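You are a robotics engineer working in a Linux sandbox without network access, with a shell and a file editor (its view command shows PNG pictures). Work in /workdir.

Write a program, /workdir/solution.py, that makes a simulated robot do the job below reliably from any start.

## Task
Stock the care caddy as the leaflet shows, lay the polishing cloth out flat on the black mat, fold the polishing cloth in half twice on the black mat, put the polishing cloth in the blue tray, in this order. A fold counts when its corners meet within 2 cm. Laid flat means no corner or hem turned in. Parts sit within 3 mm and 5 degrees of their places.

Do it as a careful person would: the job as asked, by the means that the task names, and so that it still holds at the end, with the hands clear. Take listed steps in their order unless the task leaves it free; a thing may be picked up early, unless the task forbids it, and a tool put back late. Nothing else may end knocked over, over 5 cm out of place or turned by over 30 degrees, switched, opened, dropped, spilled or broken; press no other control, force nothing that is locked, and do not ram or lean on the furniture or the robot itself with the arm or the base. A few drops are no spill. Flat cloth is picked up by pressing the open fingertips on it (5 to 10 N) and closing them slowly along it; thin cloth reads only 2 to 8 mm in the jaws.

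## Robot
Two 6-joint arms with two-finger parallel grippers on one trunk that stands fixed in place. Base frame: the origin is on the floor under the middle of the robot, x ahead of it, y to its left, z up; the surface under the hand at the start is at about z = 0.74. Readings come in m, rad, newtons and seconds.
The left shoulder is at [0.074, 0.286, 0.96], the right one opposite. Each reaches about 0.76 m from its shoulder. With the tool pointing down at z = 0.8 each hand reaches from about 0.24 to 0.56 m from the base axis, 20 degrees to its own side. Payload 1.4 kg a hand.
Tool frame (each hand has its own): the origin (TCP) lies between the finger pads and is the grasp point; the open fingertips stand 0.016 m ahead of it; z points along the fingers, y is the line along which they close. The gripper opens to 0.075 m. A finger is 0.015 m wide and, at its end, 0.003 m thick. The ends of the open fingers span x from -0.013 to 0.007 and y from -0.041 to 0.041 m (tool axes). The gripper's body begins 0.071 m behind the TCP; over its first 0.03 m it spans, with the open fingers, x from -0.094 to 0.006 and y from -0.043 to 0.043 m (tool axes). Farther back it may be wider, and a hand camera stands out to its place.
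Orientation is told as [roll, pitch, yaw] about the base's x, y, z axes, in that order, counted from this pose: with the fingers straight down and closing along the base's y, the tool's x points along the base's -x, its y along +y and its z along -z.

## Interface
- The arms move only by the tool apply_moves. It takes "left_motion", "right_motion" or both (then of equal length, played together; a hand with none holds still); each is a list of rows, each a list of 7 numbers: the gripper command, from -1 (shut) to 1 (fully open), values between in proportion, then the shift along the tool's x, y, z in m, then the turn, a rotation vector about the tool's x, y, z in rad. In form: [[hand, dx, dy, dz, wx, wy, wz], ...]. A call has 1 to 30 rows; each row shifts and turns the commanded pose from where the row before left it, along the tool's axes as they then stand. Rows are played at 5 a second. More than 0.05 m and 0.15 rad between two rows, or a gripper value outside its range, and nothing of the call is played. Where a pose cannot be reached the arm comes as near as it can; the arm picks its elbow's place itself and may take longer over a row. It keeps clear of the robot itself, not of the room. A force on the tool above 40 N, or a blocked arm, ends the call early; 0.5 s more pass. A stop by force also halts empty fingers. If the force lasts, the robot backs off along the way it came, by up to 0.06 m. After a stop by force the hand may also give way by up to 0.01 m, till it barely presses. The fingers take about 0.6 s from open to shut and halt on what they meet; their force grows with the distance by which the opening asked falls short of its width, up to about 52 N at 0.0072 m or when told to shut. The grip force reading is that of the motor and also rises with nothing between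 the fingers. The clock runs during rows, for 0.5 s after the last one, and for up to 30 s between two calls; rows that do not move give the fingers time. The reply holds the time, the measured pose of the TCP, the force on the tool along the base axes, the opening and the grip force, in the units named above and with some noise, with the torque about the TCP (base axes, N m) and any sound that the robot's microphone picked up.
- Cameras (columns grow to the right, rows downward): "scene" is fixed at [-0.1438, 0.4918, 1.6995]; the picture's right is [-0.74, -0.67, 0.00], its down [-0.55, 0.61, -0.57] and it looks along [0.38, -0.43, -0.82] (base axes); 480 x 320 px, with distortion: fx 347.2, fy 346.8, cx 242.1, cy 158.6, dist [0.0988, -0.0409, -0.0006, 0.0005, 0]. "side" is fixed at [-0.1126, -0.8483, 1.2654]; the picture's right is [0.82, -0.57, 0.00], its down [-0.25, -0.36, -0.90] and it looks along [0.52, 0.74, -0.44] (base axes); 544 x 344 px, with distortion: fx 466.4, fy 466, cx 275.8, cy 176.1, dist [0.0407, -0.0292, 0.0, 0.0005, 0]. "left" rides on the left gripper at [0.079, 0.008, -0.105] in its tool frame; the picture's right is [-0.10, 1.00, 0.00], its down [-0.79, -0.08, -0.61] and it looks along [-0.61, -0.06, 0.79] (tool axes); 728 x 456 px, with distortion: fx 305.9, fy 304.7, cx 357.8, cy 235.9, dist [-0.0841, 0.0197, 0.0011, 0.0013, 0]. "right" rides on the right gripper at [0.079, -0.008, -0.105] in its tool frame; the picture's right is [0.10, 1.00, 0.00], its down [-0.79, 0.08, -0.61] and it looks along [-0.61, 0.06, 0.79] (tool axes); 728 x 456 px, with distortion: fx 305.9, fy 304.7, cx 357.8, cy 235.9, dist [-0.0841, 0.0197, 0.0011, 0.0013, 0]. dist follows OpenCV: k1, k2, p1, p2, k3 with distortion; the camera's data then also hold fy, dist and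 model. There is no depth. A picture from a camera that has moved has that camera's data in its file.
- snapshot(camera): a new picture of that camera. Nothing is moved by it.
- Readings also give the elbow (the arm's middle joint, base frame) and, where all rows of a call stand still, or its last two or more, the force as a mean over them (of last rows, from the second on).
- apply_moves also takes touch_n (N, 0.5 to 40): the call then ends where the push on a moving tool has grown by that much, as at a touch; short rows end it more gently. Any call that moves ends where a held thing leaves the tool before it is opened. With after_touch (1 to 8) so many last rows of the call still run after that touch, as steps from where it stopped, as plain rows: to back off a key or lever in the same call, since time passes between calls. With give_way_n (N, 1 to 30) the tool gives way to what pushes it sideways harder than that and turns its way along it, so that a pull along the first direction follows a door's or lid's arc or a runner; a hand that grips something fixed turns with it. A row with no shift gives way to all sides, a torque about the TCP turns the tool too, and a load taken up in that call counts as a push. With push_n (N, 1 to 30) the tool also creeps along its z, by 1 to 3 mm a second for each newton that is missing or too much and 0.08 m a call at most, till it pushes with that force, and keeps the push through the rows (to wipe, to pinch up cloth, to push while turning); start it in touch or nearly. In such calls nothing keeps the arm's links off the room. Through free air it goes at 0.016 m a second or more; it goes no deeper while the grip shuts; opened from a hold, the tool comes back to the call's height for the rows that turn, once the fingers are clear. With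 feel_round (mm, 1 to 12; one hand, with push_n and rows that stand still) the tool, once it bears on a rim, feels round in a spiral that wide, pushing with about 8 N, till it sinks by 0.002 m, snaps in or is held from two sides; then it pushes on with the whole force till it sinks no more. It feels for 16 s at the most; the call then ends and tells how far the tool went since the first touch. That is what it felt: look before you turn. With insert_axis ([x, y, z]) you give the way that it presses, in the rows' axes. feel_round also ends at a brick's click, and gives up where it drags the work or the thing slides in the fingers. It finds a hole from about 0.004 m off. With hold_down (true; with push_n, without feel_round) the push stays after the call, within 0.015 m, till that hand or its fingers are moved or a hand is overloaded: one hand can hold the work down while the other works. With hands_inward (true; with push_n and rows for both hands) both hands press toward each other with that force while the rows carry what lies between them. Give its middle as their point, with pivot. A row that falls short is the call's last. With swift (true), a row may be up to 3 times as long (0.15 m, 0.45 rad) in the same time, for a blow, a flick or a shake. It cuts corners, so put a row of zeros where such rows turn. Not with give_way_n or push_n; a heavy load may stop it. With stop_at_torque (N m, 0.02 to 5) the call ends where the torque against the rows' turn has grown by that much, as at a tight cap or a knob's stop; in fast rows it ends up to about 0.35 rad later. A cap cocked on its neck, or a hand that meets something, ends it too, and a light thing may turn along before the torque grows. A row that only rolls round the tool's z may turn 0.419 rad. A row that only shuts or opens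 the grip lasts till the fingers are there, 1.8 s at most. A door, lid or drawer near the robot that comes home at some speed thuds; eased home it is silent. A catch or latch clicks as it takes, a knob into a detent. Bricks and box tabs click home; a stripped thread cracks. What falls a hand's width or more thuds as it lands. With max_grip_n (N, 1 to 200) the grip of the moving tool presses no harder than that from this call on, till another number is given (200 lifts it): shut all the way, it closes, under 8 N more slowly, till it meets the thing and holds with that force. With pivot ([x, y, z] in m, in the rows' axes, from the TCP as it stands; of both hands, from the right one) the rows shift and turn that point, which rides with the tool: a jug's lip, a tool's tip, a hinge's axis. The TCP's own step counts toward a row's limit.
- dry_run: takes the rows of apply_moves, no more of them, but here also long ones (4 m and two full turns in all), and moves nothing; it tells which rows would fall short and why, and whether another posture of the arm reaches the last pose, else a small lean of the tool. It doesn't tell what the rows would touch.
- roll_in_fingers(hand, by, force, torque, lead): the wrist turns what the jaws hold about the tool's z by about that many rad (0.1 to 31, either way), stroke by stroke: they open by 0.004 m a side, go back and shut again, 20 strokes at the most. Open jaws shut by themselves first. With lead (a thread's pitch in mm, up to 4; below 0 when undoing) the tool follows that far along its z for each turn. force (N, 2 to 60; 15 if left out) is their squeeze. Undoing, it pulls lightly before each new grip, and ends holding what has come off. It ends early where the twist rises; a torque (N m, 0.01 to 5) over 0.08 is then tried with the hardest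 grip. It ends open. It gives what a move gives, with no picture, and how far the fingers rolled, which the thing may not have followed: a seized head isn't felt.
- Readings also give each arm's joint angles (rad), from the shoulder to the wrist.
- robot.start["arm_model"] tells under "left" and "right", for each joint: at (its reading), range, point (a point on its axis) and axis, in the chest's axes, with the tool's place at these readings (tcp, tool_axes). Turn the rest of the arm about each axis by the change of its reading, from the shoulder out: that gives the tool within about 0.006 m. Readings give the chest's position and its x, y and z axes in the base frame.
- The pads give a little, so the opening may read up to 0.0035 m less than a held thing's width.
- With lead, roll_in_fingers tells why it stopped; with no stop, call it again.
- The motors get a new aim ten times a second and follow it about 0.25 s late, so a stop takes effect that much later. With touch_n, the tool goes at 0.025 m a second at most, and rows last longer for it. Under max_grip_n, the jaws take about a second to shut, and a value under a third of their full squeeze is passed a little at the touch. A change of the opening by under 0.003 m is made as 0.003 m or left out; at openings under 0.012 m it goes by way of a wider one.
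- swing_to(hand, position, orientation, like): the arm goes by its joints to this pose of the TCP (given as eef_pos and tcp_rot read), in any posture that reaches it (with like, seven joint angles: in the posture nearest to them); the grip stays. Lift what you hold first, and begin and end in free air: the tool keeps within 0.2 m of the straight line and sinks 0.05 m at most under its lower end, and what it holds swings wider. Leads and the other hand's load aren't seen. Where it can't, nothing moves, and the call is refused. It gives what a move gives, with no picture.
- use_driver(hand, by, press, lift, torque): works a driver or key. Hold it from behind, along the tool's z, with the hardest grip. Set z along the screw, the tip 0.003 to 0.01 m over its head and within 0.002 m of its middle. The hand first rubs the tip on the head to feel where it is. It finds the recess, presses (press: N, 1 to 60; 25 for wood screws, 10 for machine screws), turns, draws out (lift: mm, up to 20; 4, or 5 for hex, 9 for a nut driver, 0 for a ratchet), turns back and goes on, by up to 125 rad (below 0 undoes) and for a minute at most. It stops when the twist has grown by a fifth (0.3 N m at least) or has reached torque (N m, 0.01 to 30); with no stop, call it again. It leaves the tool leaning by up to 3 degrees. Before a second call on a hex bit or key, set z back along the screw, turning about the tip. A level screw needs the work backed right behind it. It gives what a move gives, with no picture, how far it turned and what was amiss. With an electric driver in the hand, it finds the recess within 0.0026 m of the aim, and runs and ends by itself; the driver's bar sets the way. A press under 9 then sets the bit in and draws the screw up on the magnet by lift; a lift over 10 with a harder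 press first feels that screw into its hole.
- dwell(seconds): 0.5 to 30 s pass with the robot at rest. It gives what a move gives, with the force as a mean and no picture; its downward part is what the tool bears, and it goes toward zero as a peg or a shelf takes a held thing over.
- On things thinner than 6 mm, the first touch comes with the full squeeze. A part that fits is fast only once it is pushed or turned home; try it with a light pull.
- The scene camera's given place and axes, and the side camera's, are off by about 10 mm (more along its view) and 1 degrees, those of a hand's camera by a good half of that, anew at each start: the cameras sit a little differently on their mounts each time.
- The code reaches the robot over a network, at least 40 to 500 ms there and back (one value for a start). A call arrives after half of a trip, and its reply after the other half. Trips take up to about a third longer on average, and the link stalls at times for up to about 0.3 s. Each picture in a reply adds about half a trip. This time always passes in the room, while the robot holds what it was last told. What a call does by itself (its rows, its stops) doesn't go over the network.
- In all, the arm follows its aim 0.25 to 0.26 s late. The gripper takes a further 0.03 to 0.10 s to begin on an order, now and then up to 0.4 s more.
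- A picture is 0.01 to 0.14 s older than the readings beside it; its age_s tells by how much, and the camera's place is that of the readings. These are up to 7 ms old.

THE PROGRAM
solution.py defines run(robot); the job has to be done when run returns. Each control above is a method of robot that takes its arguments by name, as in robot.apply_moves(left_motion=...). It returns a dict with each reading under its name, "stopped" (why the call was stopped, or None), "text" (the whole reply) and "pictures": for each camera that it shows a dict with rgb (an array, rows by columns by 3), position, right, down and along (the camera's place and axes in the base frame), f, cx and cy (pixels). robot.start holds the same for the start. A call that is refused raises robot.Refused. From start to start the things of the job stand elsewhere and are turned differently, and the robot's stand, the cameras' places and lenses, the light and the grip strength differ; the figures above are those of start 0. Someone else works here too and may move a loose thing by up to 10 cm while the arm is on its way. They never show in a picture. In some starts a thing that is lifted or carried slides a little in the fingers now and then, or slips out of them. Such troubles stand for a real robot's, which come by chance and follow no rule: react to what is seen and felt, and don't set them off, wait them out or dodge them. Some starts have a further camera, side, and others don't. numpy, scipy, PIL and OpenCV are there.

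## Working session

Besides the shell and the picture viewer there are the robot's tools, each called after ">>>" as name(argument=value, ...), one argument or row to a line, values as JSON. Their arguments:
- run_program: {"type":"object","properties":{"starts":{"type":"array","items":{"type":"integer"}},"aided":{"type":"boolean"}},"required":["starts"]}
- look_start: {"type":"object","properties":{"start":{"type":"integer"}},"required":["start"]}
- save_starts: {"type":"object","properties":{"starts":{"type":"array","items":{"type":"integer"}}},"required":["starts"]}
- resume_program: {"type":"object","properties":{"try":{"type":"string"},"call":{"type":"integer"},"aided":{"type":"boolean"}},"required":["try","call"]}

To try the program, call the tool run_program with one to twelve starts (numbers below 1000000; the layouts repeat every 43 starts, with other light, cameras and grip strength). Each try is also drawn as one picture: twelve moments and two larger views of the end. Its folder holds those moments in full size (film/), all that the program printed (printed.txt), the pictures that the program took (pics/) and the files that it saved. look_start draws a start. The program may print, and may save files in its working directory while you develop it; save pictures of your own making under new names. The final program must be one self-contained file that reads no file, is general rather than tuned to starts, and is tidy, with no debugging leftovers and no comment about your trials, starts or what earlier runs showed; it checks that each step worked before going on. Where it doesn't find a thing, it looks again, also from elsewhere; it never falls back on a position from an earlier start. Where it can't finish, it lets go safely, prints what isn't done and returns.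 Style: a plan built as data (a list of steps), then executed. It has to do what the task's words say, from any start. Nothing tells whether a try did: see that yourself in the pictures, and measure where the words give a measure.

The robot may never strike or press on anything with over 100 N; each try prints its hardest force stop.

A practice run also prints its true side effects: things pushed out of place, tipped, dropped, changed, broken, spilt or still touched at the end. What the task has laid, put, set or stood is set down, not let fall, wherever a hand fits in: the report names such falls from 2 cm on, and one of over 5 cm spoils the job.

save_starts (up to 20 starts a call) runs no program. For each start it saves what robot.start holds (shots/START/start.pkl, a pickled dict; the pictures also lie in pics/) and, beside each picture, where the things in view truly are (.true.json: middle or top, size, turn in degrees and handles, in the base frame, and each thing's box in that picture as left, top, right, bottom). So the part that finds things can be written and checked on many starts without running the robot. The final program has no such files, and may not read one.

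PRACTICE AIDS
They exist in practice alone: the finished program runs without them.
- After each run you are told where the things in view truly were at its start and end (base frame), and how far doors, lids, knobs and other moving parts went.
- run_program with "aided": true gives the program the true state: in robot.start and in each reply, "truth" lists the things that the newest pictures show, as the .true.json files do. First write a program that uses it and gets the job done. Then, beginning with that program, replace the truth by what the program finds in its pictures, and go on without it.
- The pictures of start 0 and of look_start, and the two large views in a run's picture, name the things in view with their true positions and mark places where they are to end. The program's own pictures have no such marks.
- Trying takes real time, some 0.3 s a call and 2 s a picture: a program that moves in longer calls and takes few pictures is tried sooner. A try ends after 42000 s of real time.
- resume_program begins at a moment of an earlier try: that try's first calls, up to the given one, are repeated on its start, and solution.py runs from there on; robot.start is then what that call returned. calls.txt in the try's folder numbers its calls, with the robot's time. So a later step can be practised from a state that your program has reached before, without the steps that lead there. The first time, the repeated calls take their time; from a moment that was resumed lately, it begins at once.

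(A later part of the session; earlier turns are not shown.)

```bash
cd /workdir; cat src/g_cloth_sight.py src/h_cloth_hands.py dev/x_common.py dev/x_lib.py
```

```text
class Tip:
    """A pointed place on the cloth's outline."""

    def __init__(self, point, inward, angle, blunt, arms):
        self.point, self.inward, self.angle, self.blunt, self.arms = point, inward, angle, blunt, arms


class Footprint:
    """The cloth as seen from above, put together from pictures."""

    STEP = 0.001

    def __init__(self, views, centre, half, z, things=()):
        self.grid = level_grid([*centre[:2], 0], (half, half), self.STEP, z)
        self.z = z
        lowest = np.full(self.grid.shape[:2], np.inf, np.float32)
        for view in views:
            pixels = view.project(self.grid)
            hidden = np.any([view.hidden] + [view.covered_by(thing.corners(), 4) for thing in things], axis=0)
            seen = sample((~hidden).astype(np.float32), pixels) > 0.99
            lowest = np.where(seen, np.minimum(lowest, sample(view.cached(clothiness), pixels)), lowest)
        self.known = np.isfinite(lowest)
        self.values = np.where(self.known, lowest, 0).astype(np.float32)
        mask = cv2.morphologyEx((self.values > 1).astype(np.uint8), cv2.MORPH_OPEN, np.ones((2, 2), np.uint8))
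        count, labels, stats, middles = cv2.connectedComponentsWithStats(mask)
        self.area, self.outline = 0.0, np.zeros((0, 3))
        if count > 1:
            self.mask = ndimage.binary_fill_holes(labels == 1 + np.argmax(stats[1:, cv2.CC_STAT_AREA]))
            self.area = self.mask.sum() * self.STEP ** 2
            self.middle = self.grid[self.mask].mean(axis=0)
            self.trace()

    def trace(self):
        """The outline, anticlockwise at even steps, and which of its points are truly the cloth's edge."""
        contour = max(cv2.findContours(self.mask.astype(np.uint8), cv2.RETR_EXTERNAL, cv2.CHAIN_APPROX_NONE)[0], key=len)[:, 0]
        free = ndimage.binary_erosion(self.known, iterations=3)[contour[:, 1], contour[:, 0]]
        points = ndimage.gaussian_filter1d(self.grid[contour[:, 1], contour[:, 0]], 1.0, axis=0, mode="wrap")
        if np.cross(points - self.middle, np.roll(points, -1, axis=0) - self.middle)[:, 2].sum() < 0:
            points, free = points[::-1], free[::-1]
        run = np.r_[0, np.cumsum(np.linalg.norm(np.diff(points, axis=0, append=points[:1]), axis=1))]
        at = np.arange(0, run[-1], self.STEP)
        self.outline = np.column_stack([np.interp(at, run, np.r_[column, column[0]]) for column in points.T])
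        self.free = np.interp(at, run, np.r_[free, free[0]]) > 0.99

    def straight_run(self, index, way, tolerance=0.004):
        """How far the outline runs straight on from a point."""
        count = len(self.outline)
        best = 0.0
        for length in range(20, min(320, count // 2), 5):
            piece = self.outline[(index + way * np.arange(3, length)) % count, :2]
            off = (piece - piece[0]) @ (unit(piece[-1] - piece[0])[::-1] * [1, -1])
            if np.ptp(off) > tolerance + 0.02 * length * self.STEP:
                break
            best = length * self.STEP
        return best

    def tips(self, span=22, widest=2.3):
        count = len(self.outline)
        if count < 6 * span:
            return []
        back, ahead = (np.roll(self.outline, k, axis=0) - self.outline for k in (span, -span))
        angles = np.arctan2(np.cross(ahead, back)[:, 2], np.sum(ahead * back, axis=1)) % (2 * math.pi)
        sharpest = angles == ndimage.minimum_filter1d(angles, 2 * span + 1, mode="wrap")
        clear = ndimage.minimum_filter1d(self.free, span + 1, mode="wrap")
        found = []
        for i in np.flatnonzero(sharpest & clear & (angles < widest)):
            inward, angle = unit(unit(back[i]) + unit(ahead[i])), angles[i]
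            around = (i + np.arange(-8, 9)) % count
            i = around[np.argmin(self.outline[around] @ inward)]
            short = [unit(self.outline[(i + k) % count] - self.outline[i]) for k in (-6, 6)]
            blunt = math.acos(np.clip(short[0] @ short[1], -1, 1))
            found.append(Tip(self.outline[i], inward, angle, blunt, [self.straight_run(i, way) for way in (-1, 1)]))
        return found


def clothiness(rgb):
    """Over 1 where the picture shows the yellow cloth."""
    yellow = yellowness(rgb)
    logs = log_colours(rgb)
    tint = np.median(np.append(yellow[(np.abs(yellow) < 0.25) & (np.abs(greenness(rgb)) < 0.1)], 0.0))
    glare = np.clip((np.exp(logs[..., :2].min(axis=2)) - 215) / 30, 0, 1)
    needed = 0.30 - 0.24 * glare
    return (np.minimum((yellow - tint) / needed, 3) * (logs[..., 0] > logs[..., 1] - 0.1)).astype(np.float32)


class Grasp:
    """A place to pinch the cloth, the way into the cloth from there, and the tip that it was measured from."""

    def __init__(self, point, inward, tip=None):
        self.point, self.inward, self.tip = np.array(point, float), inward, tip


class Track:
    """One hand's way with the cloth: its poses from the pinch on, and its yaw at the end."""

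    def __init__(self, side, grasp, cost, poses, yaw, turn):
        self.side, self.grasp, self.cost, self.poses, self.yaw = side, grasp, cost, poses, yaw
        self.inward = rot(turn * UP) @ grasp.inward


class ClothHands:
    """Pinching the cloth, hanging it and laying it down."""

    WIDTH, FORCE, DEPTH = 0.045, 7.0, 0.026
    HANG = 0.265

    def __init__(self, cell):
        self.cell, self.hands = cell, cell.hands
        self.middle = at_height(cell.mat.place, MAT_Z)

    def surface(self, point):
        return MAT_Z if np.all(np.abs(point[:2] - self.middle[:2]) < MAT_HALF + 0.01) else TABLE_Z

    def grasp(self, tip, depth=DEPTH):
        point = tip.point + depth * tip.inward
        return Grasp(at_height(point, self.surface(point)), tip.inward, tip.point)

    def holds(self, side):
        return self.hands[side].grip < -0.9 and 0.0005 < self.hands[side].width < 0.03

    def on_table(self, side, point, yaws):
        """For each yaw, the least lean (nan if there is none) at which both fingertips can stand on this point."""
        leans = np.radians([0, 8, 16, -8, 24, 32, -16, 40])
        poses = with_tips_at(point, tool_axes(np.asarray(yaws, float)[:, None], leans))
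        fitting = (self.cell.room_at(side, poses, self.WIDTH + 0.01) > 0.002) & (
            self.cell.room_at(side, raised(poses, 0.025), self.WIDTH) > 0.002)
        return np.where(fitting.any(axis=1), leans[fitting.argmax(axis=1)], np.nan)

    def options(self, side, grasp, ridge=None):
        """Ways to pinch, as (cost, yaw, lean); best with the ridge between the fingers along the given heading."""
        ridge = heading(grasp.inward) if ridge is None else ridge
        radial = self.cell.radial(side, grasp.point)
        yaws = radial + wrap(ridge - radial + np.radians(np.arange(0, 360, 15)))
        return sorted((0.5 * abs(wrap(yaw - ridge, math.pi)) + 0.8 * abs(lean) + 0.1 * abs(yaw - radial), yaw, lean)
                      for yaw, lean in zip(yaws, self.on_table(side, grasp.point, yaws)) if np.isfinite(lean))

    def along(self, side, stations, yaw, lean, turn):
        """Poses through stations (point, share of the turn done); the last stands on the table. None if out of reach."""
        poses = []
        for point, share in stations[:-1]:
            poses.append(self.cell.leaning(side, point, tool_axes(yaw + share * turn, lean * max(0.0, 1 - 2 * share))))
            if poses[-1] is None:
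                return None
        end = stations[-1][0]
        last = self.on_table(side, end, [yaw + turn])[0]
        if np.isfinite(last):
            return poses + [with_tips_at(end, tool_axes(yaw + turn, last))]
        last = self.cell.leaning(side, end + 0.008 * UP, tool_axes(yaw + turn), width=0.03)
        return None if last is None else poses + [last]

    def track(self, side, grasp, option, stations, turn):
        cost, yaw, lean = option
        poses = self.along(side, stations, yaw, lean, turn)
        if poses:
            cost += 0.8 * math.acos(min(1.0, -poses[-1][2, 2])) + 3 * abs(poses[-1][2, 1])
            return Track(side, grasp, cost, [with_tips_at(grasp.point, tool_axes(yaw, lean))] + poses, yaw + turn, turn)

    def best_pair(self, tracks):
        """Of each hand's tracks the cheapest two that keep clear of each other, or None."""
        bulks = {}
        for pair in sorted(((a, b) for a in tracks["left"] for b in tracks["right"] if a and b), key=lambda p: p[0].cost + p[1].cost):
            for track in pair:
                if track not in bulks:
                    bulks[track] = self.cell.bulk_at(track.side, track.poses, self.WIDTH)
            if between(*(bulks[track] for track in pair)).min() > 0.012:
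                return pair
        return None

    def footprint(self, views, centre, half, z=MAT_Z + 0.003):
        return Footprint(views, centre, half, z, [thing for name, thing in self.cell.room.things.items() if name in HOLES or name == "caddy"])

    def overview(self):
        goals = {side: self.cell.stance(side, [self.middle[0] - 0.08, self.middle[1] + hand.sign * 0.13, 0.99], -hand.sign * 0.45)
                 for side, hand in self.hands.items()}
        self.cell.travel(goals, dict.fromkeys(SIDES, OPEN_WIDTH), rest=1)
        return self.footprint([self.cell.look(side) for side in SIDES], self.middle, 0.3)

    def aim(self, grasps, poses):
        """Brings the open fingers over their places, looks again from close by, and returns the poses put right."""
        cell, poses = self.cell, dict(poses)
        cell.travel({side: cell.above(side, pose, 0.065) for side, pose in poses.items()}, dict.fromkeys(poses, self.WIDTH), rest=1)
        for side, grasp in grasps.items():
            if grasp.tip is not None:
                tips = self.footprint([cell.look(side)], grasp.tip, 0.09, grasp.tip[2]).tips()
                offsets = [tip.point - grasp.tip for tip in tips if apart(tip.point, grasp.tip) < 0.025]
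                poses[side] = shifted(poses[side], min(offsets, key=np.linalg.norm, default=0.0))
        return poses

    def pinch(self, poses):
        """Presses the open fingertips on the cloth, closes them and lifts a little. Returns the hands that hold it."""
        cell = self.cell
        cell.move({side: [raised(pose, 0.018), pose] for side, pose in poses.items()}, speed=0.12, rest=1)
        deeper = {side: np.clip((self.FORCE - self.hands[side].force[2]) / 450, -0.012, 0.012) for side in poses}
        grips = [grip_for(width) for width in np.linspace(self.WIDTH, 0.006, 5)] + [-1.0]
        cell.rig.play({side: [(raised(self.hands[side].goal, -deeper[side]), grip) for grip in grips] for side in poses})
        cell.move({side: cell.above(side, pose, 0.04) for side, pose in poses.items()}, dict.fromkeys(poses, -1.0), speed=0.12, persist=True)
        return [side for side in poses if self.holds(side)]

    def take(self, tracks):
        """Pinches with each hand, once more with any that missed; true if all hold."""
        missed = {track.side: track for track in tracks}
        for extra in (0.0, 0.008):
            poses = self.aim({side: track.grasp for side, track in missed.items()},
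                             {side: shifted(track.poses[0], extra * track.grasp.inward) for side, track in missed.items()})
            held = self.pinch(poses)
            missed = {side: track for side, track in missed.items() if side not in held}
            if not missed:
                return True
        self.put_down()
        return False

    def let_go(self, inwards):
        """Opens the fingers on the table, the inner one staying where it is, and lifts them."""
        paths = {}
        for side, inward in inwards.items():
            closing = self.cell.pose(side)[:3, 1] * [1, 1, 0]
            away = -self.WIDTH / 2 * (closing @ inward) * closing
            goal = self.hands[side].goal
            paths[side] = [(shifted(goal, share * away), grip_for(share * self.WIDTH)) for share in (0.25, 0.5, 0.75, 1, 1)]
        self.cell.rig.play(paths)
        self.cell.move({side: self.cell.above(side, self.cell.pose(side), 0.06) for side in inwards},
                       dict.fromkeys(inwards, grip_for(self.WIDTH)), persist=True)

    def put_down(self):
        """Lowers whatever the hands hold to the table below them, and opens them."""
        holding = [side for side in SIDES if self.holds(side)]
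        if holding:
            self.cell.move({side: raised(self.cell.pose(side), MAT_Z + 0.008 - self.cell.tips(side)[2]) for side in holding}, persist=True)
            self.let_go(dict.fromkeys(holding, np.zeros(3)))

    def stretch(self):
        """Draws the hands apart till the cloth is taut between them; returns their distance."""
        def spread():
            return apart(self.cell.tips("left"), self.cell.tips("right"))

        asked = spread()
        while asked < 0.44 and all(self.holds(side) for side in SIDES):
            stopped = self.cell.shift({side: [0, hand.sign * 0.012, 0] for side, hand in self.hands.items()}, speed=0.1)
            asked += 0.024
            pull = (self.hands["right"].force[1] - self.hands["left"].force[1]) / 2
            if stopped or (asked - spread() > 0.015 and pull > 2.3) or asked - spread() > 0.035:
                return spread() - 0.006 - 0.002 * max(pull - 2, 0)
        return spread()

    @staticmethod
    def descent(start, end, hang):
        """Points from which a hanging cloth lands with its tail at start, and is drawn out and dragged on to end."""
        along, length = unit((end - start) * [1, 1, 0]), apart(start, end)
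        profile = [(0.0, 1.08), (0.04, 0.92), (0.2, 0.76), (0.55, 0.5), (0.88, 0.25), (1.04, 0.13)]
        points = [at_height(start + min(run * hang, length - 0.03) * along, MAT_Z + rise * hang) for run, rise in profile]
        return points + [at_height(end - 0.008 * along, MAT_Z + 0.018), end]

    def laying(self, width, way):
        """The way of the middle between the hands as they lay down a cloth held this wide."""
        x, slack = self.middle[0], max(MAT_HALF[1] - width / 2 - 0.05, 0.0)
        y = np.clip(0.02, self.middle[1] - slack, self.middle[1] + slack)
        start, end = (x + 0.195, max(x - 0.145, 0.225)) if way < 0 else (max(x - 0.26, 0.2), min(x + 0.15, max(x + 0.105, 0.56)))
        return self.descent(np.array([start, y, 0.0]), np.array([end, y, MAT_Z + 0.001]), self.HANG)

    def plan_spread(self, first, second, bulk, width):
        """The cheapest way (cost, tracks, way) to take the cloth by two places, turn it square and lay it, or None."""
        plans = []
        for pair in ((first, second), (second, first)):
            edge = pair[0].point - pair[1].point
            swing = wrap(math.pi / 2 - heading(edge))
            if abs(swing) > 2.1:
                continue
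            options = [self.options(side, grasp)[:9] for side, grasp in zip(SIDES, pair)]
            lean_of_bulk = np.cross(unit(edge), bulk - pair[1].point)[2]
            for way in (1, -1):
                laying = self.laying(width, way)
                low, top = (pair[0].point + pair[1].point) / 2, at_height(laying[0] - [max(laying[0][0] - 0.55, 0), 0, 0], 1.07)
                tracks = {}
                for side, grasp, choices in zip(SIDES, pair, options):
                    sign = self.hands[side].sign
                    stations = [(at_height(low + share * (top - low), low[2] + share ** 0.6 * (top[2] - low[2]))
                                 + sign * (0.5 - 0.04 * share) * rot(share * swing * UP) @ edge, share)
                                for share in (0.15, 0.4, 0.7, 1.0)]
                    stations += [(point + [0, sign * width / 2, 0], 1.0) for point in laying]
                    askew = wrap(heading(grasp.inward) - heading(-sign * edge))
                    turn = swing + np.clip(askew, -1.0, 1.0) - askew
                    tracks[side] = [self.track(side, grasp, option, stations, turn) for option in choices]
                best = self.best_pair(tracks)
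                if best:
                    plans.append((best[0].cost + best[1].cost + 0.3 * abs(swing) + np.clip(-way * lean_of_bulk * 60, 0, 3), best, way))
        return min(plans, key=lambda plan: plan[0], default=None)

    def hang(self, tracks):
        """Takes the cloth up taut between both hands; returns the taut width, or None if it was not picked up."""
        if not self.take(tracks):
            return None
        self.cell.move({track.side: track.poses[1:5] for track in tracks}, persist=True)
        return self.stretch()

    def lay(self, tracks, width, way):
        laying = self.laying(width, way)
        poses = {track.side: self.along(track.side, [(point + [0, self.hands[track.side].sign * width / 2, 0], 1.0) for point in laying],
                                        track.yaw, 0, 0) for track in tracks}
        if None in poses.values():
            poses = {track.side: track.poses[5:] for track in tracks}
        self.cell.move({side: way[0] for side, way in poses.items()}, speed=0.14, persist=True)
        self.cell.move({side: way[1:] for side, way in poses.items()}, speed=0.16, persist=True)
        self.let_go({track.side: track.inward for track in tracks})

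    def plan_drape(self, grasp, hang=0.37):
        """The cheapest track on which to hang the cloth from one place and draw it out across the mat, or None."""
        tracks = []
        for side in SIDES:
            other = other_side(side)
            parked = self.cell.bulk_at(other, self.cell.home(other), 0.0)
            options = self.options(side, grasp)[:5]
            for direction in np.radians([-90, -110, -130, -70, 90, 110, 130, 70]):
                along, turn = level(direction), wrap(direction + math.pi - heading(grasp.inward))
                end = self.middle + 0.004 * UP + 0.45 * hang * along + [np.clip(0.40 - self.middle[0], -0.05, 0.05), 0, 0]
                descent = self.descent(end - 1.25 * hang * along, end, hang)
                tail = np.array([at_height(point, MAT_Z + 0.01) for point in descent[:3]])
                snags = sum(thing.distance(tail).min() < 0.02 for thing in self.cell.room.things.values())
                stations = [(at_height(grasp.point + share * (descent[0] - grasp.point), grasp.point[2] + share ** 0.5 * hang), share)
                            for share in (0.1, 0.35, 0.65)] + [(point, 1.0) for point in descent]
                for option in options:
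                    for part in (1.0, 0.5):
                        track = self.track(side, grasp, option, stations, part * turn)
                        if track and between(self.cell.bulk_at(side, track.poses, 0.0), parked).min() > 0.012:
                            track.cost += (1.1 - part) * abs(turn) + snags + abs(along[0]) / 2
                            tracks.append(track)
                            break
        return min(tracks, key=lambda track: track.cost, default=None)

    def drape(self, track):
        other = other_side(track.side)
        self.cell.travel({other: self.cell.home(other)}, {other: 0.0})
        if not self.take([track]):
            return False
        self.cell.move({track.side: track.poses[1:]}, persist=True)
        held = self.holds(track.side)
        self.let_go({track.side: track.inward})
        return held

def corners(): return np.array(TR()['own_corners'])
def report(c, t):
    k = corners(); say(t, 'L', c.tips('left'), c.hands['left'].width, 'R', c.tips('right'), c.hands['right'].width, 'K', str(k.tolist()).replace(' ', ''), TR()['lies_open'])
def true_room(c):
    m = c.mat.place
    c.room.things['leaflet'] = Block(frame(rot([0, 0.32, 0]), [m[0]+0.29, m[1]-0.17, 0.855]), (0.05, 0.31, 0.16))
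    c.room.things['caddy'] = Block(frame(np.eye(3), [m[0]+0.07, m[1]-0.325, 0.753]), (*CADDY_HALF, 0.013))
    t = TR('blue tray')
    if t: c.room.things['tray'] = Rim(frame(rot([0, 0, math.radians(t['yaw'])]), t['centre']), (0.103, 0.103, 0.01))
    for n in HOLES:
        t = TR(n)
        if t: c.room.things[n] = Post(at_height(t['centre'], t['foot_top_z'][1]), t['size'][0]/2)
def spy(cls, name, text=None):
    f = getattr(cls, name)
    def g(self, *a, **k):
        r = f(self, *a, **k); report(self.cell, name + ' -> ' + str(r)[:40]); return r
    setattr(cls, name, g)
for _n in ('pinch', 'stretch', 'let_go'): spy(ClothHands, _n)
_ov = ClothHands.overview
def _overview(self):
    tag('over'); f = _ov(self); tag('pre'); report(self.cell, 'OVER area %.4f' % f.area); checkpoint(self.cell); return f
ClothHands.overview = _overview
def checkpoint(c, **more):
    os.makedirs('ck', exist_ok=True)
    st = {k: v for k, v in c.rig.robot.start.items() if k != 'pictures'}
    if not os.path.exists('ck/start.pkl'): pickle.dump(dict(st, pictures={s: c.rig.robot.start['pictures'][s] for s in SIDES}), open('ck/start.pkl', 'wb'))
    pickle.dump(dict(hands={s: {k: v for k, v in h.__dict__.items() if k != 'arm'} for s, h in c.hands.items()}, errors={s: a.errors for s, a in c.arms.items()},
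                     mat=c.mat.place, truth=dict(_STATE['truth']), calls=_STATE['calls'], **more), open(f"ck/{_STATE['calls']}.pkl", 'wb'))
def resume(robot):
    """dev/resume.txt: RUN CALL [words]"""
    words = open('/workdir/dev/resume.txt').read().split(); d = pickle.load(open(f'/workdir/runs/{words[0]}/ck/{words[1]}.pkl', 'rb'))
    robot.start = pickle.load(open(f'/workdir/runs/{words[0]}/ck/start.pkl', 'rb')); c = Cell(robot)
    for s in SIDES: c.hands[s].__dict__.update(d['hands'][s]); c.arms[s].errors = d['errors'][s]
    c.mat = Mat(d['mat']); _STATE['truth'] = d['truth']; _STATE['calls'] = d['calls']
    return c, d, words[2:]

def square(f):
    box = cv2.minAreaRect((f.outline[:, :2]*1000).astype(np.float32)); w, h = np.array(box[1])/1000
    pts = np.c_[cv2.boxPoints(box)/1000, np.full(4, f.z)]
    near = np.array([f.outline[np.argmin(np.linalg.norm(f.outline-p, axis=1))] for p in pts])
    miss = np.linalg.norm(near-pts, axis=1)
    say('   box %.3f %.3f fill %.3f' % (w, h, f.area/w/h), miss)
    return w, h, f.area/w/h, miss, near
def meet(t):
    k = corners(); D = np.linalg.norm(k[:, None, :2]-k[None, :, :2], axis=2)
    say('MEET', t, {f'{i}{j}': int(D[i, j]*1000) for i in range(4) for j in range(i) if D[i, j] < 0.09}, TR()['lies_open'], 'top', TR()['top_z'], str((k*1000).round().astype(int).tolist()).replace(' ', ''))
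X, Y = np.eye(3)[:2]
def shot(c, s, t): tag('x ' + t); c.look(s); meet(t)
def run(robot):
    robot = Spy(robot); c, d, words = resume(robot); true_room(c); h = ClothHands(c)
    n = int(os.path.basename(os.getcwd())[:3]) - int(words[0]); kind = words[1:][n]; say('variant', kind)
    try:
        f = h.footprint([c.look(s) for s in SIDES], h.middle, 0.3); near = square(f)[4]
        VAR[kind](c, h, near)
        f = h.overview(); near = square(f)[4]; meet('end')
    except Exception: say('\n'.join(l[:120] for l in traceback.format_exc().splitlines() if 'File' in l or 'Error' in l))
```

```bash
cd /workdir; cat dev/x_f.py dev/x_g.py dev/x_cloth5.py dev/fake.py dev/xs.py dev/seq.py dev/lg.sh dev/sheet.py
```

```text
def seen_corners(h, view, expected, within=0.03):
    f = h.footprint([view], np.mean(expected, axis=0), 0.22); out = []
    mid = f.middle
    for p, d in expected_dirs(expected, h.bulk):
        near = f.outline[np.linalg.norm((f.outline - p)[:, :2], axis=1) < within + 0.02]
        out.append(near[np.argmax(near @ d)] if len(near) else p)
    return np.array(out)
def expected_dirs(points, bulk):
    return [(p, unit((p - bulk)*[1, 1, 0])) for p in points]
def settle(c, poses, force):
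    c.move({s: [raised(p, 0.018), raised(p, 0.008)] for s, p in poses.items()}, speed=0.12, rest=1); c.rig.trim(list(poses))
    c.move({s: p for s, p in poses.items()}, speed=0.12, rest=2)
    deeper = {s: np.clip((force - c.hands[s].force[2]) / 450, -0.012, 0.012) for s in poses}
    c.shift({s: -deeper[s]*UP for s in poses}, rest=1)
def close(c, sides, W, rows=5):
    grips = [grip_for(w) for w in np.linspace(W, 0.006, rows)] + [-1.0]
    for _ in range(2):
        if not c.rig.play({s: [(c.hands[s].goal, g) for g in grips if g <= c.hands[s].grip] for s in sides}): break
def legs(c, s, pts, along):
    d = (pts - c.tips(s)) @ along; return (d*1000).round().astype(int).tolist(), int(1000*d.sum())
def fold1(c, h, near, way=-1, W=0.045, force=7, inset=0.012, taut=0.008, wipe=0.025):
    o = near[np.argsort(-near[:, 1])]; ends = {'left': o[:2], 'right': o[2:]}; h.bulk = near.mean(0); way = way*X
    ends = {s: p[np.argsort(p[:, 0])] for s, p in ends.items()}; k = corners()
    ids = {s: [int(np.argmin(np.linalg.norm(k-p, axis=1))) for p in ends[s]] for s in SIDES}
    across = unit(ends['left'].mean(0) - ends['right'].mean(0)); ridge = heading(across); along = np.cross(across, UP)
    points = {s: ends[s].mean(0) - c.hands[s].sign*inset*across for s in SIDES}; mid = np.mean(list(points.values()), axis=0)
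    end = at_height(h.middle, 0); end[0] = max(h.middle[0] - 0.10, 0.27) if way[0] < 0 else max(h.middle[0] + 0.0, 0.42); tracks = {}
    for s, p in points.items():
        turn = wrap(math.pi/2 - ridge, math.pi); off = rot(turn*UP) @ (p - mid) * (1 + taut/0.256)
        st = [(at_height(p, MAT_Z + z), 0.0) for z in (0.07, 0.13, 0.185)] + [(at_height(end - back*way, MAT_Z + z) + off, 1.0) for back, z in PROFILE]
        g = Grasp(at_height(p, MAT_Z), -way)
        tracks[s] = [h.track(s, g, (cost + 3*abs(wrap(yaw-ridge, math.pi)) + 2*(math.sin(yaw)*c.hands[s].sign > 0), yaw, lean), st, turn) for cost, yaw, lean in h.options(s, g, ridge)]
    best = h.best_pair(tracks); say('double', [(round(t.cost, 2), round(math.degrees(t.yaw))) for t in best], ids)
    poses = {t.side: t.poses[0] for t in best}
    c.travel({s: c.above(s, p, 0.11) for s, p in poses.items()}, dict.fromkeys(SIDES, W), rest=1); tag('y hover')
    for s in SIDES:
        pts = seen_corners(h, c.look(s), ends[s]); say(s, 'hover seen', legs(c, s, pts, along), 'true', legs(c, s, corners()[ids[s]], along), 'over', legs(c, s, ends[s], along))
        poses[s] = shifted(poses[s], along*((pts.mean(0) - points[s]) @ along)); ends[s] = pts
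    settle(c, poses, force); tag('y down')
    for s in SIDES:
        pts = seen_corners(h, c.look(s), ends[s]); say(s, 'down seen', legs(c, s, pts, along), 'true', legs(c, s, corners()[ids[s]], along), 'hover', legs(c, s, ends[s], along), c.hands[s].force, 'roll', round(c.pose(s)[2, 1], 3))
    close(c, SIDES, W); tag('x shut')
    for s in SIDES:
        pts = seen_corners(h, c.look(s), ends[s] + np.outer([1, -1], W/2*along)); say(s, 'shut seen', legs(c, s, pts, along), 'true', legs(c, s, corners()[ids[s]], along), c.hands[s].width)
    c.move({t.side: [shifted(p, poses[t.side][:3, 3] - t.poses[0][:3, 3]) for p in t.poses[1:4]] + t.poses[4:5] for t in best}, speed=0.13); meet('top')
    c.move({t.side: t.poses[5:] for t in best}, speed=0.13); meet('held')
    release(c, SIDES, way, wipe); meet('free')
def release(c, sides, way, wipe, W=0.045):
    c.rig.play({s: [(shifted(c.hands[s].goal, share*W/2*way), grip_for(share*W)) for share in (0.25, 0.5, 0.75, 1, 1)] for s in sides})
    c.shift({s: wipe*way + 0.006*UP for s in sides}, speed=0.06); c.move({s: c.above(s, c.pose(s), 0.06) for s in sides}, persist=True)
PROFILE = [(0.21, 0.185), (0.205, 0.135), (0.19, 0.115), (0.13, 0.105), (0.07, 0.06), (0.03, 0.025), (0.008, 0.012), (0, 0.004)]

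def strip_ends(f, p, e, along):
    """extent of the strip along its length, near its fold edge and near its open edge"""
    o = f.outline - p; u, v = o @ along, o @ e; out = []
    for side in (-1, 1):
        part = side*u > 0.06; q = o[part]
        out.append([q[np.argmax(q @ (side*along + k*e))] + p for k in (-1, 1)])
    return np.array(out)


def fold2(c, h, near, s1=0.012, W1=0.075, lift=0.04, share=0.5, W2=0.05, f2=3, wipe=0.025, sg=1, drag=0.06, bias=0.0035, tilt=0.0):
    o = near[np.argsort(-near[:, 0])]; fold, free = o[:2].mean(0), o[2:].mean(0); along = unit(o[2]-o[3] if o[2, 1] > o[3, 1] else o[3]-o[2]); e = np.cross(UP, along)
    s = 'right' if h.middle[1] < 0.03 else 'left'; O = other_side(s); c.travel({O: c.home(O)})
    def measure(t, p):
        tag(t); f = h.footprint([c.look(s)], p, 0.22); E = strip_ends(f, p, e, along); d = (E - c.tips(s)); k = corners() - c.tips(s); a = c.pose(s)[:3, 1]; b = np.cross(UP, a)
        say(t, 'seen', (d @ a*1000).round().tolist(), (d @ b*1000).round().tolist(), 'true', (k @ a*1000).round(), (k @ b*1000).round(), c.hands[s].width)
        mid = f.outline[np.abs((f.outline - p) @ along) < 0.03]; return E, mid[np.argmax(mid @ e)]
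    def pose_at(p): yaw = heading(-e); return with_tips_at(at_height(p, MAT_Z), tool_axes(yaw, h.on_table(s, at_height(p, MAT_Z), [yaw])[0]))
    p = fold + s1*e
    c.travel({s: c.above(s, pose_at(free - 0.06*e), 0.12)}, {s: W1}, rest=1); E, _ = measure('y hover', p)
    along = unit(E[1, 1] - E[0, 1]); e = np.cross(UP, along); p = p + along*((E[:, 1].mean(0) - p) @ along - sg*bias); pose = pose_at(p)
    c.move({s: c.above(s, pose, 0.04)}); settle(c, {s: pose}, 7); close(c, [s], W1, 8)
    c.move({s: raised(pose, lift)}, speed=0.1, persist=True); c.move({s: raised(pose, lift/2)})
    c.set_grips({s: grip_for(0.04)}, 3); p = p + 0.04*e
    c.move({s: c.above(s, c.pose(s), 0.08)}); c.move({s: c.above(s, pose_at(p), 0.11)}, {s: grip_for(W2)}, rest=1); E, rim = measure('x ridge', p)
    along = unit(E[1, 1] - E[0, 1]); e = np.cross(UP, along)
    p = p + e*((rim - p) @ e - 0.14*(1-share)); p = p + along*((E[:, 1].mean(0) - p) @ along - sg*bias); pose = pose_at(p); yaw = heading(-e)
    settle(c, {s: pose}, f2); close(c, [s], W2, 6); measure('y again', p)
    way = sg*Y; end = at_height([p[0], h.middle[1] + sg*0.10], 0)
    prof = [(0.135+drag, 0.15), (0.13+drag, 0.105), (0.115+drag, 0.09), (0.07+drag, 0.075), (0.025+drag, 0.045), (drag, 0.025), (0.008, 0.016), (0, 0.008)]
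    poses = [c.leaning(s, at_height(p, MAT_Z + z), tool_axes(yaw)) for z in (0.06, 0.11, 0.15)]
    poses += [c.leaning(s, at_height(end - back*way, MAT_Z + z), rot(tilt*min(1, i/5)*np.cross(UP, way)) @ tool_axes(0.0)) for i, (back, z) in enumerate(prof)]
    c.move({s: poses}, speed=0.13); meet('held')
    if tilt: c.set_grips({s: grip_for(0.014)}, 2); c.shift({s: 0.055*way + 0.004*UP}, speed=0.08); c.shift({s: 0.06*UP + 0.01*way})
    else: release(c, [s], way, wipe)
    shot(c, s, 'free')
def carry(c, h, kind='drag', W=0.04, force=6):
    f = h.overview(); near = square(f)[4]; s = 'left'; c.travel({'right': c.home('right')}); hand = c.hands[s]
    o = near[np.argsort(-near[:, 1])]; edge = o[:2][np.argsort(-o[:2, 0])]; out = np.cross(UP, unit(edge[0]-edge[1])); tray = c.room.things['tray'].pose
    ty = rot(wrap(heading(tray[:3, 0]), math.pi/2)*UP) @ Y; tx = np.cross(ty, UP); mid = at_height(tray[:3, 3], MAT_Z)
    p = edge.mean(0) - (W/2 - 0.006)*out; yaw = heading(out) - math.pi/2; way = ty; end = mid + (0.078 - W + 0.006)*ty; yaw2 = heading(tx)
    p = at_height(p, MAT_Z + 0.002); pose = with_tips_at(p, tool_axes(yaw, h.on_table(s, p, [yaw])[0]))
    c.travel({s: c.above(s, pose, 0.06)}, {s: W}, rest=1); settle(c, {s: pose}, force)
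    c.rig.play({s: [(shifted(hand.goal, -(W-w)/2*out), grip_for(w)) for w in list(np.linspace(W, 0.006, int(W/0.008))) + [0]]}); shot(c, s, 'carry shut'); say(hand.width)
    p = c.tips(s)
    if kind == 'hang':
        poses = [c.leaning(s, at_height(p - b*out, MAT_Z + z), tool_axes(yaw)) for b, z in ((0.005, 0.05), (0.03, 0.1), (0.05, 0.155))]
        prof = [(0.11, 0.155), (0.11, 0.118), (0.10, 0.10), (0.06, 0.075), (0.03, 0.045), (0.0, 0.022), (0, 0.01)]
    else:
        poses = [c.leaning(s, at_height(p + 0.02*out, MAT_Z + 0.04), tool_axes(yaw))]
        prof = [(0.2, 0.05), (0.12, 0.05), (0.06, 0.04), (0.02, 0.03), (0, 0.02), (0, 0.01)]
    poses += [c.leaning(s, at_height(end - back*way, MAT_Z + z), tool_axes(yaw2)) for back, z in prof]
    c.move({s: poses[:4]}, {s: -1.0}, speed=0.13); shot(c, s, 'carry top'); c.move({s: poses[4:]}, speed=0.13); meet('held')
    release(c, [s], way, 0.008, 0.03)
    c.travel({s: c.stance(s, mid + [-0.02, 0, 0.12], 0.0)}, {s: OPEN_WIDTH}); shot(c, s, 'tray')
VAR = dict(N=lambda *a: fold1(*a, way=-1), F=lambda *a: fold1(*a, way=1), H=lambda c, h, n: [fold2(c, h, n), carry(c, h)],
           I=lambda c, h, n: [fold2(c, h, n, tilt=0.6, bias=0.001), carry(c, h, 'hang')])

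def square_up(c, h, depth=0.012, w=0.018, force=6, s='right', W=0.07, inw=None):
    k = corners().mean(0); inw = unit((np.array(TR()['centre']) - k)*[1, 1, 0])
    c.travel({other_side(s): c.home(other_side(s))}); tray = c.room.things.pop('tray')
    p = at_height(k + depth*inw, MAT_Z); _, yaw, lean = h.options(s, Grasp(p, inw))[0]; pose = with_tips_at(p, tool_axes(yaw, lean)); say(math.degrees(yaw), math.degrees(heading(inw)), lean)
    c.travel({s: c.above(s, pose, 0.05)}, {s: W}, rest=1); shot(c, s, 'before'); settle(c, {s: pose}, force); say(c.hands[s].force, c.tips(s))
    c.set_grips({s: grip_for(w)}, int((W-w)/0.008)+1); meet('shut'); c.set_grips({s: grip_for(0.045)}, 3)
    c.move({s: c.above(s, c.pose(s), 0.05)}, {s: grip_for(0.045)}); c.set_grips({s: 1.0}); shot(c, s, 'squared'); c.room.things['tray'] = tray
def carry2(c, h, kind, W=0.06, force=6, depth=0.022):
    f = h.overview(); near = square(f)[4]; s = 'left'; c.travel({'right': c.home('right')}); hand = c.hands[s]
    apex = near[np.argmax(near @ (X+Y))]; out = unit(apex - near[np.argmin(near @ (X+Y))]); tray = c.room.things['tray'].pose
    ty = rot(wrap(heading(tray[:3, 0]), math.pi/2)*UP) @ Y; tx = np.cross(ty, UP); mid = at_height(tray[:3, 3], MAT_Z)
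    p = at_height(apex - depth*out, MAT_Z); yaw = heading(out); way = unit(tx+ty); end = mid + (0.112-depth)*way; yaw2 = heading(way)
    pose = with_tips_at(p, tool_axes(yaw, h.on_table(s, p, [yaw])[0]))
    c.travel({s: c.above(s, pose, 0.06)}, {s: W}, rest=1); settle(c, {s: pose}, force); close(c, [s], W, 7); shot(c, s, 'carry shut'); say(hand.width)
    if kind == 'hang':
        poses = [c.leaning(s, at_height(p - b*out, MAT_Z + z), tool_axes(yaw)) for b, z in ((0.005, 0.07), (0.04, 0.14), (0.08, 0.215))]
        poses += [c.leaning(s, at_height(end - back*way, MAT_Z + z), tool_axes(yaw2)) for back, z in [(0.18, 0.215), (0.17, 0.17), (0.14, 0.14), (0.08, 0.10), (0.035, 0.06), (0.01, 0.03), (0, 0.008)]]
    else:
        start = end - 0.09*way
        poses = [c.leaning(s, at_height(p + share*(start-p), MAT_Z + z), tool_axes(yaw + share*(yaw2-yaw))) for share, z in ((0.03, 0.03), (0.15, 0.05), (0.6, 0.055), (1, 0.055))]
        poses += [c.leaning(s, at_height(end - back*way, MAT_Z + z), tool_axes(yaw2)) for back, z in [(0.04, 0.04), (0.005, 0.025), (0, 0.008)]]
    c.move({s: poses[:4]}, {s: -1.0}, speed=0.13); shot(c, s, 'carry top'); c.move({s: poses[4:]}, speed=0.13); meet('held')
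    c.set_grips({s: grip_for(0.03)}, 3); c.move({s: c.above(s, c.pose(s), 0.06)})
    c.travel({s: c.stance(s, mid + [-0.02, 0, 0.12], 0.0)}, {s: OPEN_WIDTH}); shot(c, s, 'tray')
VAR.update(K1=lambda c, h, n: [square_up(c, h), carry2(c, h, 'drag'), square_up(c, h, s='left', W=0.055)], K2=lambda c, h, n: [square_up(c, h, depth=0.008, w=0.014), carry2(c, h, 'hang'), square_up(c, h, s='left', W=0.055)])

def label(f):
    k = corners(); tips = f.tips()
    for t in tips:
        d = np.linalg.norm((k - t.point)[:, :2], axis=1); t.id = int(np.argmin(d)) if d.min() < 0.02 else None; t.second = np.sort(d)[1]; t.alone = t.second > 0.035
        say('   tip', t.point[:2], 'ang %.0f blunt %.0f' % (np.degrees(t.angle), np.degrees(t.blunt)), np.array(t.arms), t.id, d.min().round(3), t.alone)
    return tips
def square(f):
    box = cv2.minAreaRect((f.outline[:, :2]*1000).astype(np.float32)); w, h = np.array(box[1])/1000
    pts = np.c_[cv2.boxPoints(box)/1000, np.full(4, f.z)]
    near = np.array([f.outline[np.argmin(np.linalg.norm(f.outline-p, axis=1))] for p in pts])
    miss = np.linalg.norm(near-pts, axis=1)
    say('   box %.3f %.3f fill %.3f' % (w, h, f.area/w/h), miss)
    return w, h, f.area/w/h, miss, near
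def along_outline(f, tip, way, d):
    i = np.argmin(np.linalg.norm(f.outline-tip.point, axis=1)); n = len(f.outline)
    p = f.outline[(i+way*d) % n]; t = unit(f.outline[(i+way*(d-10)+8) % n] - f.outline[(i+way*(d-10)-8) % n])
    return p, np.cross(UP, t)
def quality(t): return (1 - min(1, abs(t.angle-1.57)/0.7))*0.5 + min(min(t.arms), 0.08)/0.16
def flatten(c, h):
    m = c.mat.place; mid = np.array([m[0]+0.17, m[1]+0.35, 0.744]); vs = []; tag('heap')
    for dx, dy in ((-0.17, 0.06), (-0.13, -0.07)):
        c.travel({'left': c.stance('left', [mid[0]+dx, mid[1]+dy, 0.95], heading([0.25, -dy])), 'right': c.home('right')}, {'left': OPEN_WIDTH, 'right': 0.0}, rest=1); vs.append(c.look('left'))
    f = h.footprint(vs, mid, 0.24, TABLE_Z + 0.003); tag('pre')
    tracks = [(tr.cost*0.3 + t.blunt*0.5 + t.angle*0.5 - 3*abs(t.point[1]-f.middle[1])*3, t.id, tr) for t in label(f) for tr in [h.plan_drape(h.grasp(t))] if tr]
    _, i, tr = min(tracks, key=lambda t: t[0]); say('drape', i, tr.cost, tr.side); h.drape(tr)
    last = 'drape'; held = []
    for it in range(9):
        f = h.overview(); tips = label(f); w, hh, fill, miss, near = square(f)
        if min(w, hh) > 0.255 and fill > 0.91 and miss.max() < 0.018 and abs(w-hh) < 0.018: say('FLAT', it); return f
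        if it == 8: return None
        k = corners(); acts = []
        for t in tips: t.q = quality(t) - 0.5*any(apart(t.point, p) < 0.05 for p in held)
        for i, a in enumerate(tips):
            if a.id is not None: acts.append((1 + a.q*0.5 + 0.5*a.alone - (last == 'drape')*0.3, 'drape', a, None))
            else: acts.append((a.q*0.5, 'drape', a, None))
            for b in tips[:i]:
                d = apart(a.point, b.point); n = (a.id is not None) + (b.id is not None)
                if d < 0.15: continue
                if n == 2 and (a.id-b.id) % 2 == 1:
                    if a.alone and b.alone: acts.append((4 + a.q + b.q + (d > 0.22), 'adj', a, b))
                    elif max(a.angle, b.angle) > 1.2 and d > 0.22: acts.append((2.5 + 0.2*(a.q + b.q), 'apex', a, b))
                if d > 0.3:
                    for x, y in ((a, b), (b, a)):
                        if y.id is not None and y.angle > 1.2 and max(y.arms) > 0.07: acts.append((2.8 + 0.3*y.q, 'skew', x, y))
                elif d > 0.22 and n == 1 and last == 'drape': acts.append((1.2 + 0.5*(a.q + b.q), 'any', a, b))
        for score, kind, a, b in sorted(acts, key=lambda p: -p[0])[:7]:
            if kind == 'drape':
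                plan = h.plan_drape(h.grasp(a))
            else:
                ga, gb = h.grasp(a), h.grasp(b); width = 0.24 if kind in ('adj', 'apex') else 0.3
                if kind == 'apex': ga, gb = [h.grasp(t, 0.026 if t.alone else 0.062) for t in (a, b)]
                if kind == 'skew':
                    p, inw = along_outline(f, b, 1 if b.arms[1] > b.arms[0] else -1, int(1000*min(max(b.arms)-0.012, 0.11))); gb = Grasp(at_height(p + 0.016*inw, MAT_Z), unit(inw + b.inward), b.point)
                plan = h.plan_spread(ga, gb, f.middle, width)
            say('  act', kind, a.id, b and b.id, round(score, 2), plan and (round(plan.cost, 2) if kind == 'drape' else (round(plan[0], 2), plan[2], [round(math.degrees(t.yaw)) for t in plan[1]])))
            if plan and (kind == 'drape' or plan[0] < 3): break
        if not plan: return None
        last = kind
        try:
            if kind == 'drape': h.drape(plan)
            else:
                width = h.hang(plan[1])
                if width: h.lay(plan[1], width, plan[2])
        except Hindered: say('HINDERED'); h.put_down()
        held = [c.tips(s) for s in SIDES] if kind != 'drape' else []
def run(robot):
    robot = Spy(robot); c = Cell(robot); tag('survey')
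    c.survey(); say('mat', c.mat.place, TR('black mat')['top']); true_room(c)
    h = ClothHands(c)
    try: flatten(c, h)
    except Exception: say(traceback.format_exc())
"""kinematic stand-in for the robot, to catch slips in the code before a real run"""
import sys,pickle,json,glob,os,numpy as np,importlib.util
s=int(sys.argv[1]); os.makedirs(f'/tmp/fake/start{s}',exist_ok=True); os.chdir(f'/tmp/fake/start{s}')
sp=importlib.util.spec_from_file_location('solution','/workdir/solution.py'); S=importlib.util.module_from_spec(sp); sys.modules['solution']=S; sp.loader.exec_module(S)
st=pickle.load(open(f'/workdir/shots/{s}/start.pkl','rb')); th={}
for f in glob.glob(f'/workdir/shots/{s}/pics/*.true.json'):
    for t in json.load(open(f))['things']: th[t['name']]=t
st['truth']=list(th.values())
class R:
    Refused=RuntimeError; start=st
    def __init__(s):
        s.K={k:S.Kinematics(st,k) for k in S.SIDES}; s.p={k:s.K[k].first for k in S.SIDES}; s.q={k:s.K[k].solve(s.p[k]) for k in S.SIDES}; s.r=dict(st); s.t=0
        for k in S.SIDES: s.K[k].range[2,0]=0.38
    def apply_moves(s,**kw):
        for k in S.SIDES:
            for row in kw.get(k+'_motion',[]):
                assert np.linalg.norm(row[1:4])<=0.05 and np.linalg.norm(row[4:])<=0.15 and abs(row[0])<=1,row
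                s.p[k]=s.p[k]@S.nudge(np.array(row[1:])); q=s.K[k].solve(s.p[k])
                if not s.K[k].allows(q): print('unreachable row',k,s.p[k][:3,3].round(3),q.round(2),S._STATE['calls'])
                else: s.q[k]=q
                s.r[k+'_gripper_width']=max(0.003,(row[0]+1)/2*0.075)
            s.r[k+'_eef_pos']=s.p[k][:3,3]; s.r[k+'_tcp_rot']=S.Rotation.from_matrix(s.p[k][:3,:3]@S.FINGERS_DOWN).as_euler('xyz'); s.r[k+'_joint angles']=np.insert(s.q[k],2,0)
        s.t+=0.6+0.2*max(len(v) for k,v in kw.items() if 'motion' in k); s.r['t']=round(s.t,1); s.r.pop('arm_model',None)
        return dict(s.r)
    def snapshot(s,camera):
        pic=dict(st['pictures'].get(camera,st['pictures']['scene']))
        if camera in S.SIDES:
            v=S.View(pic); v.pose=s.p[camera]@S.inverse(s.K[camera].first)@v.told
            pic.update(position=v.pose[:3,3],right=v.pose[:3,0],down=v.pose[:3,1],along=v.pose[:3,2])
            if not hasattr(s,'rays'): s.rays=v.local_rays(np.stack(np.meshgrid(np.arange(v.width),np.arange(v.height)),-1))
            r=s.rays@v.pose[:3,:3].T; P=v.pose[:3,3]+r*((0.744-v.pose[2,3])/np.minimum(r[...,2:],-1e-6))
            im=np.zeros((v.height,v.width,3),np.uint8); im[:]=(110,150,120); m=np.array(th['black mat']['top'])
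            im[(abs(P-m)[...,:2]<S.MAT_HALF).all(-1)]=(110,110,115)
            if S._STATE.get('tag')!='survey':
                im[(abs(P-m)[...,:2]<[0.11,0.14]).all(-1)]=(240,200,90); im[(abs(P-th['polishing cloth']['centre'])[...,:2]<0.06).all(-1)]=(240,200,90)
            pic['rgb']=im
            if S._STATE.get('tag')=='over': S._STATE['truth']['polishing cloth']['own_corners']=(m+np.array([[1,1,0],[1,-1,0],[-1,-1,0],[-1,1,0]])*[0.11,0.14,0]).round(3).tolist()
        return dict(pictures={camera:pic},stopped=None)
    def dry_run(s,**kw): return dict(text='all rows can be reached')
S.run(R()); print(open('log.txt').read()[-int(sys.argv[2]) if len(sys.argv)>2 else -1200:])
"""xs.py RUN... : close views tagged x..., and the last overview"""
from lib import *
ims=[];labs=[]; W=int(os.environ.get('W',330))
for r in sys.argv[1:]:
    run=glob.glob(f'runs/{r}_start*')[0] if '_' not in r else f'runs/{r}'
    for v in views(run,os.environ.get('T','x')):
        p=v.project(tips_of(v.tool)); im=marked(v); y0=int(np.clip(p[1]-170,0,v.height-300)); x0=int(p[0]-170)
        ims.append(im[y0:y0+300,x0:x0+340][::-1,::-1].copy()); labs.append(f'{r} {v.tag} {v.side[0]}')
    vs=views(run,'over')
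    for a,b in zip(vs[::2],vs[1::2]): ims.append(drawtop([a,b],a.mat,0.22,tips=False)); labs.append(r)
show(ims,int(os.environ.get('C',5)),W,labs)
from lib import *
run=sys.argv[1]; ims=[];labs=[]; N=int(os.environ.get('N',8))
for s in sys.argv[2:]:
    vs=views(f'runs/{run}_start{s}','over'); row=[]
    for a,b in zip(vs[::2],vs[1::2]): row.append((drawtop([a,b],a.mat,0.26),f'{s}:{a.name[:3]} {a.truth["polishing cloth"]["lies_open"]}'))
    row=row[:N]+[(np.zeros((521,521,3),np.uint8),'')]*(N-len(row))
    ims+=[r[0] for r in row]; labs+=[r[1] for r in row]
show(ims,int(os.environ.get('C',N)),int(os.environ.get('W',250)),labs)
#!/bin/bash
for r in "$@"; do echo "== $r"; grep -v "OVER" /workdir/runs/${r}_start*/log.txt | cut -d']' -f2- | cut -c1-${N:-170}; done; date
import sys,cv2,numpy as np,glob,os
def sheet(ims,out,cols=3,w=640,labels=None):
    ims=[cv2.resize(i,(w,int(w*i.shape[0]/i.shape[1])),interpolation=cv2.INTER_AREA if w<i.shape[1] else cv2.INTER_CUBIC) for i in ims]
    h=max(i.shape[0] for i in ims)
    ims=[np.pad(i,((0,h-i.shape[0]),(0,0),(0,0))) for i in ims]
    if labels:
        for i,l in zip(ims,labels): cv2.putText(i,str(l),(4,16),0,0.55,(0,0,0),3); cv2.putText(i,str(l),(4,16),0,0.55,(0,255,255),1)
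    while len(ims)%cols: ims.append(np.zeros_like(ims[0]))
    cv2.imwrite(out,np.vstack([np.hstack(ims[i:i+cols]) for i in range(0,len(ims),cols)]))
if __name__=='__main__':
    cols,w=int(sys.argv[1]),int(sys.argv[2]); fs=sys.argv[3:]
    sheet([cv2.imread(f) for f in fs],'/workdir/view/a.png',cols,w,[f.split('/')[-3][-8:]+' '+os.path.basename(f)[:-4] if f.count('/')>1 else f for f in fs])
```

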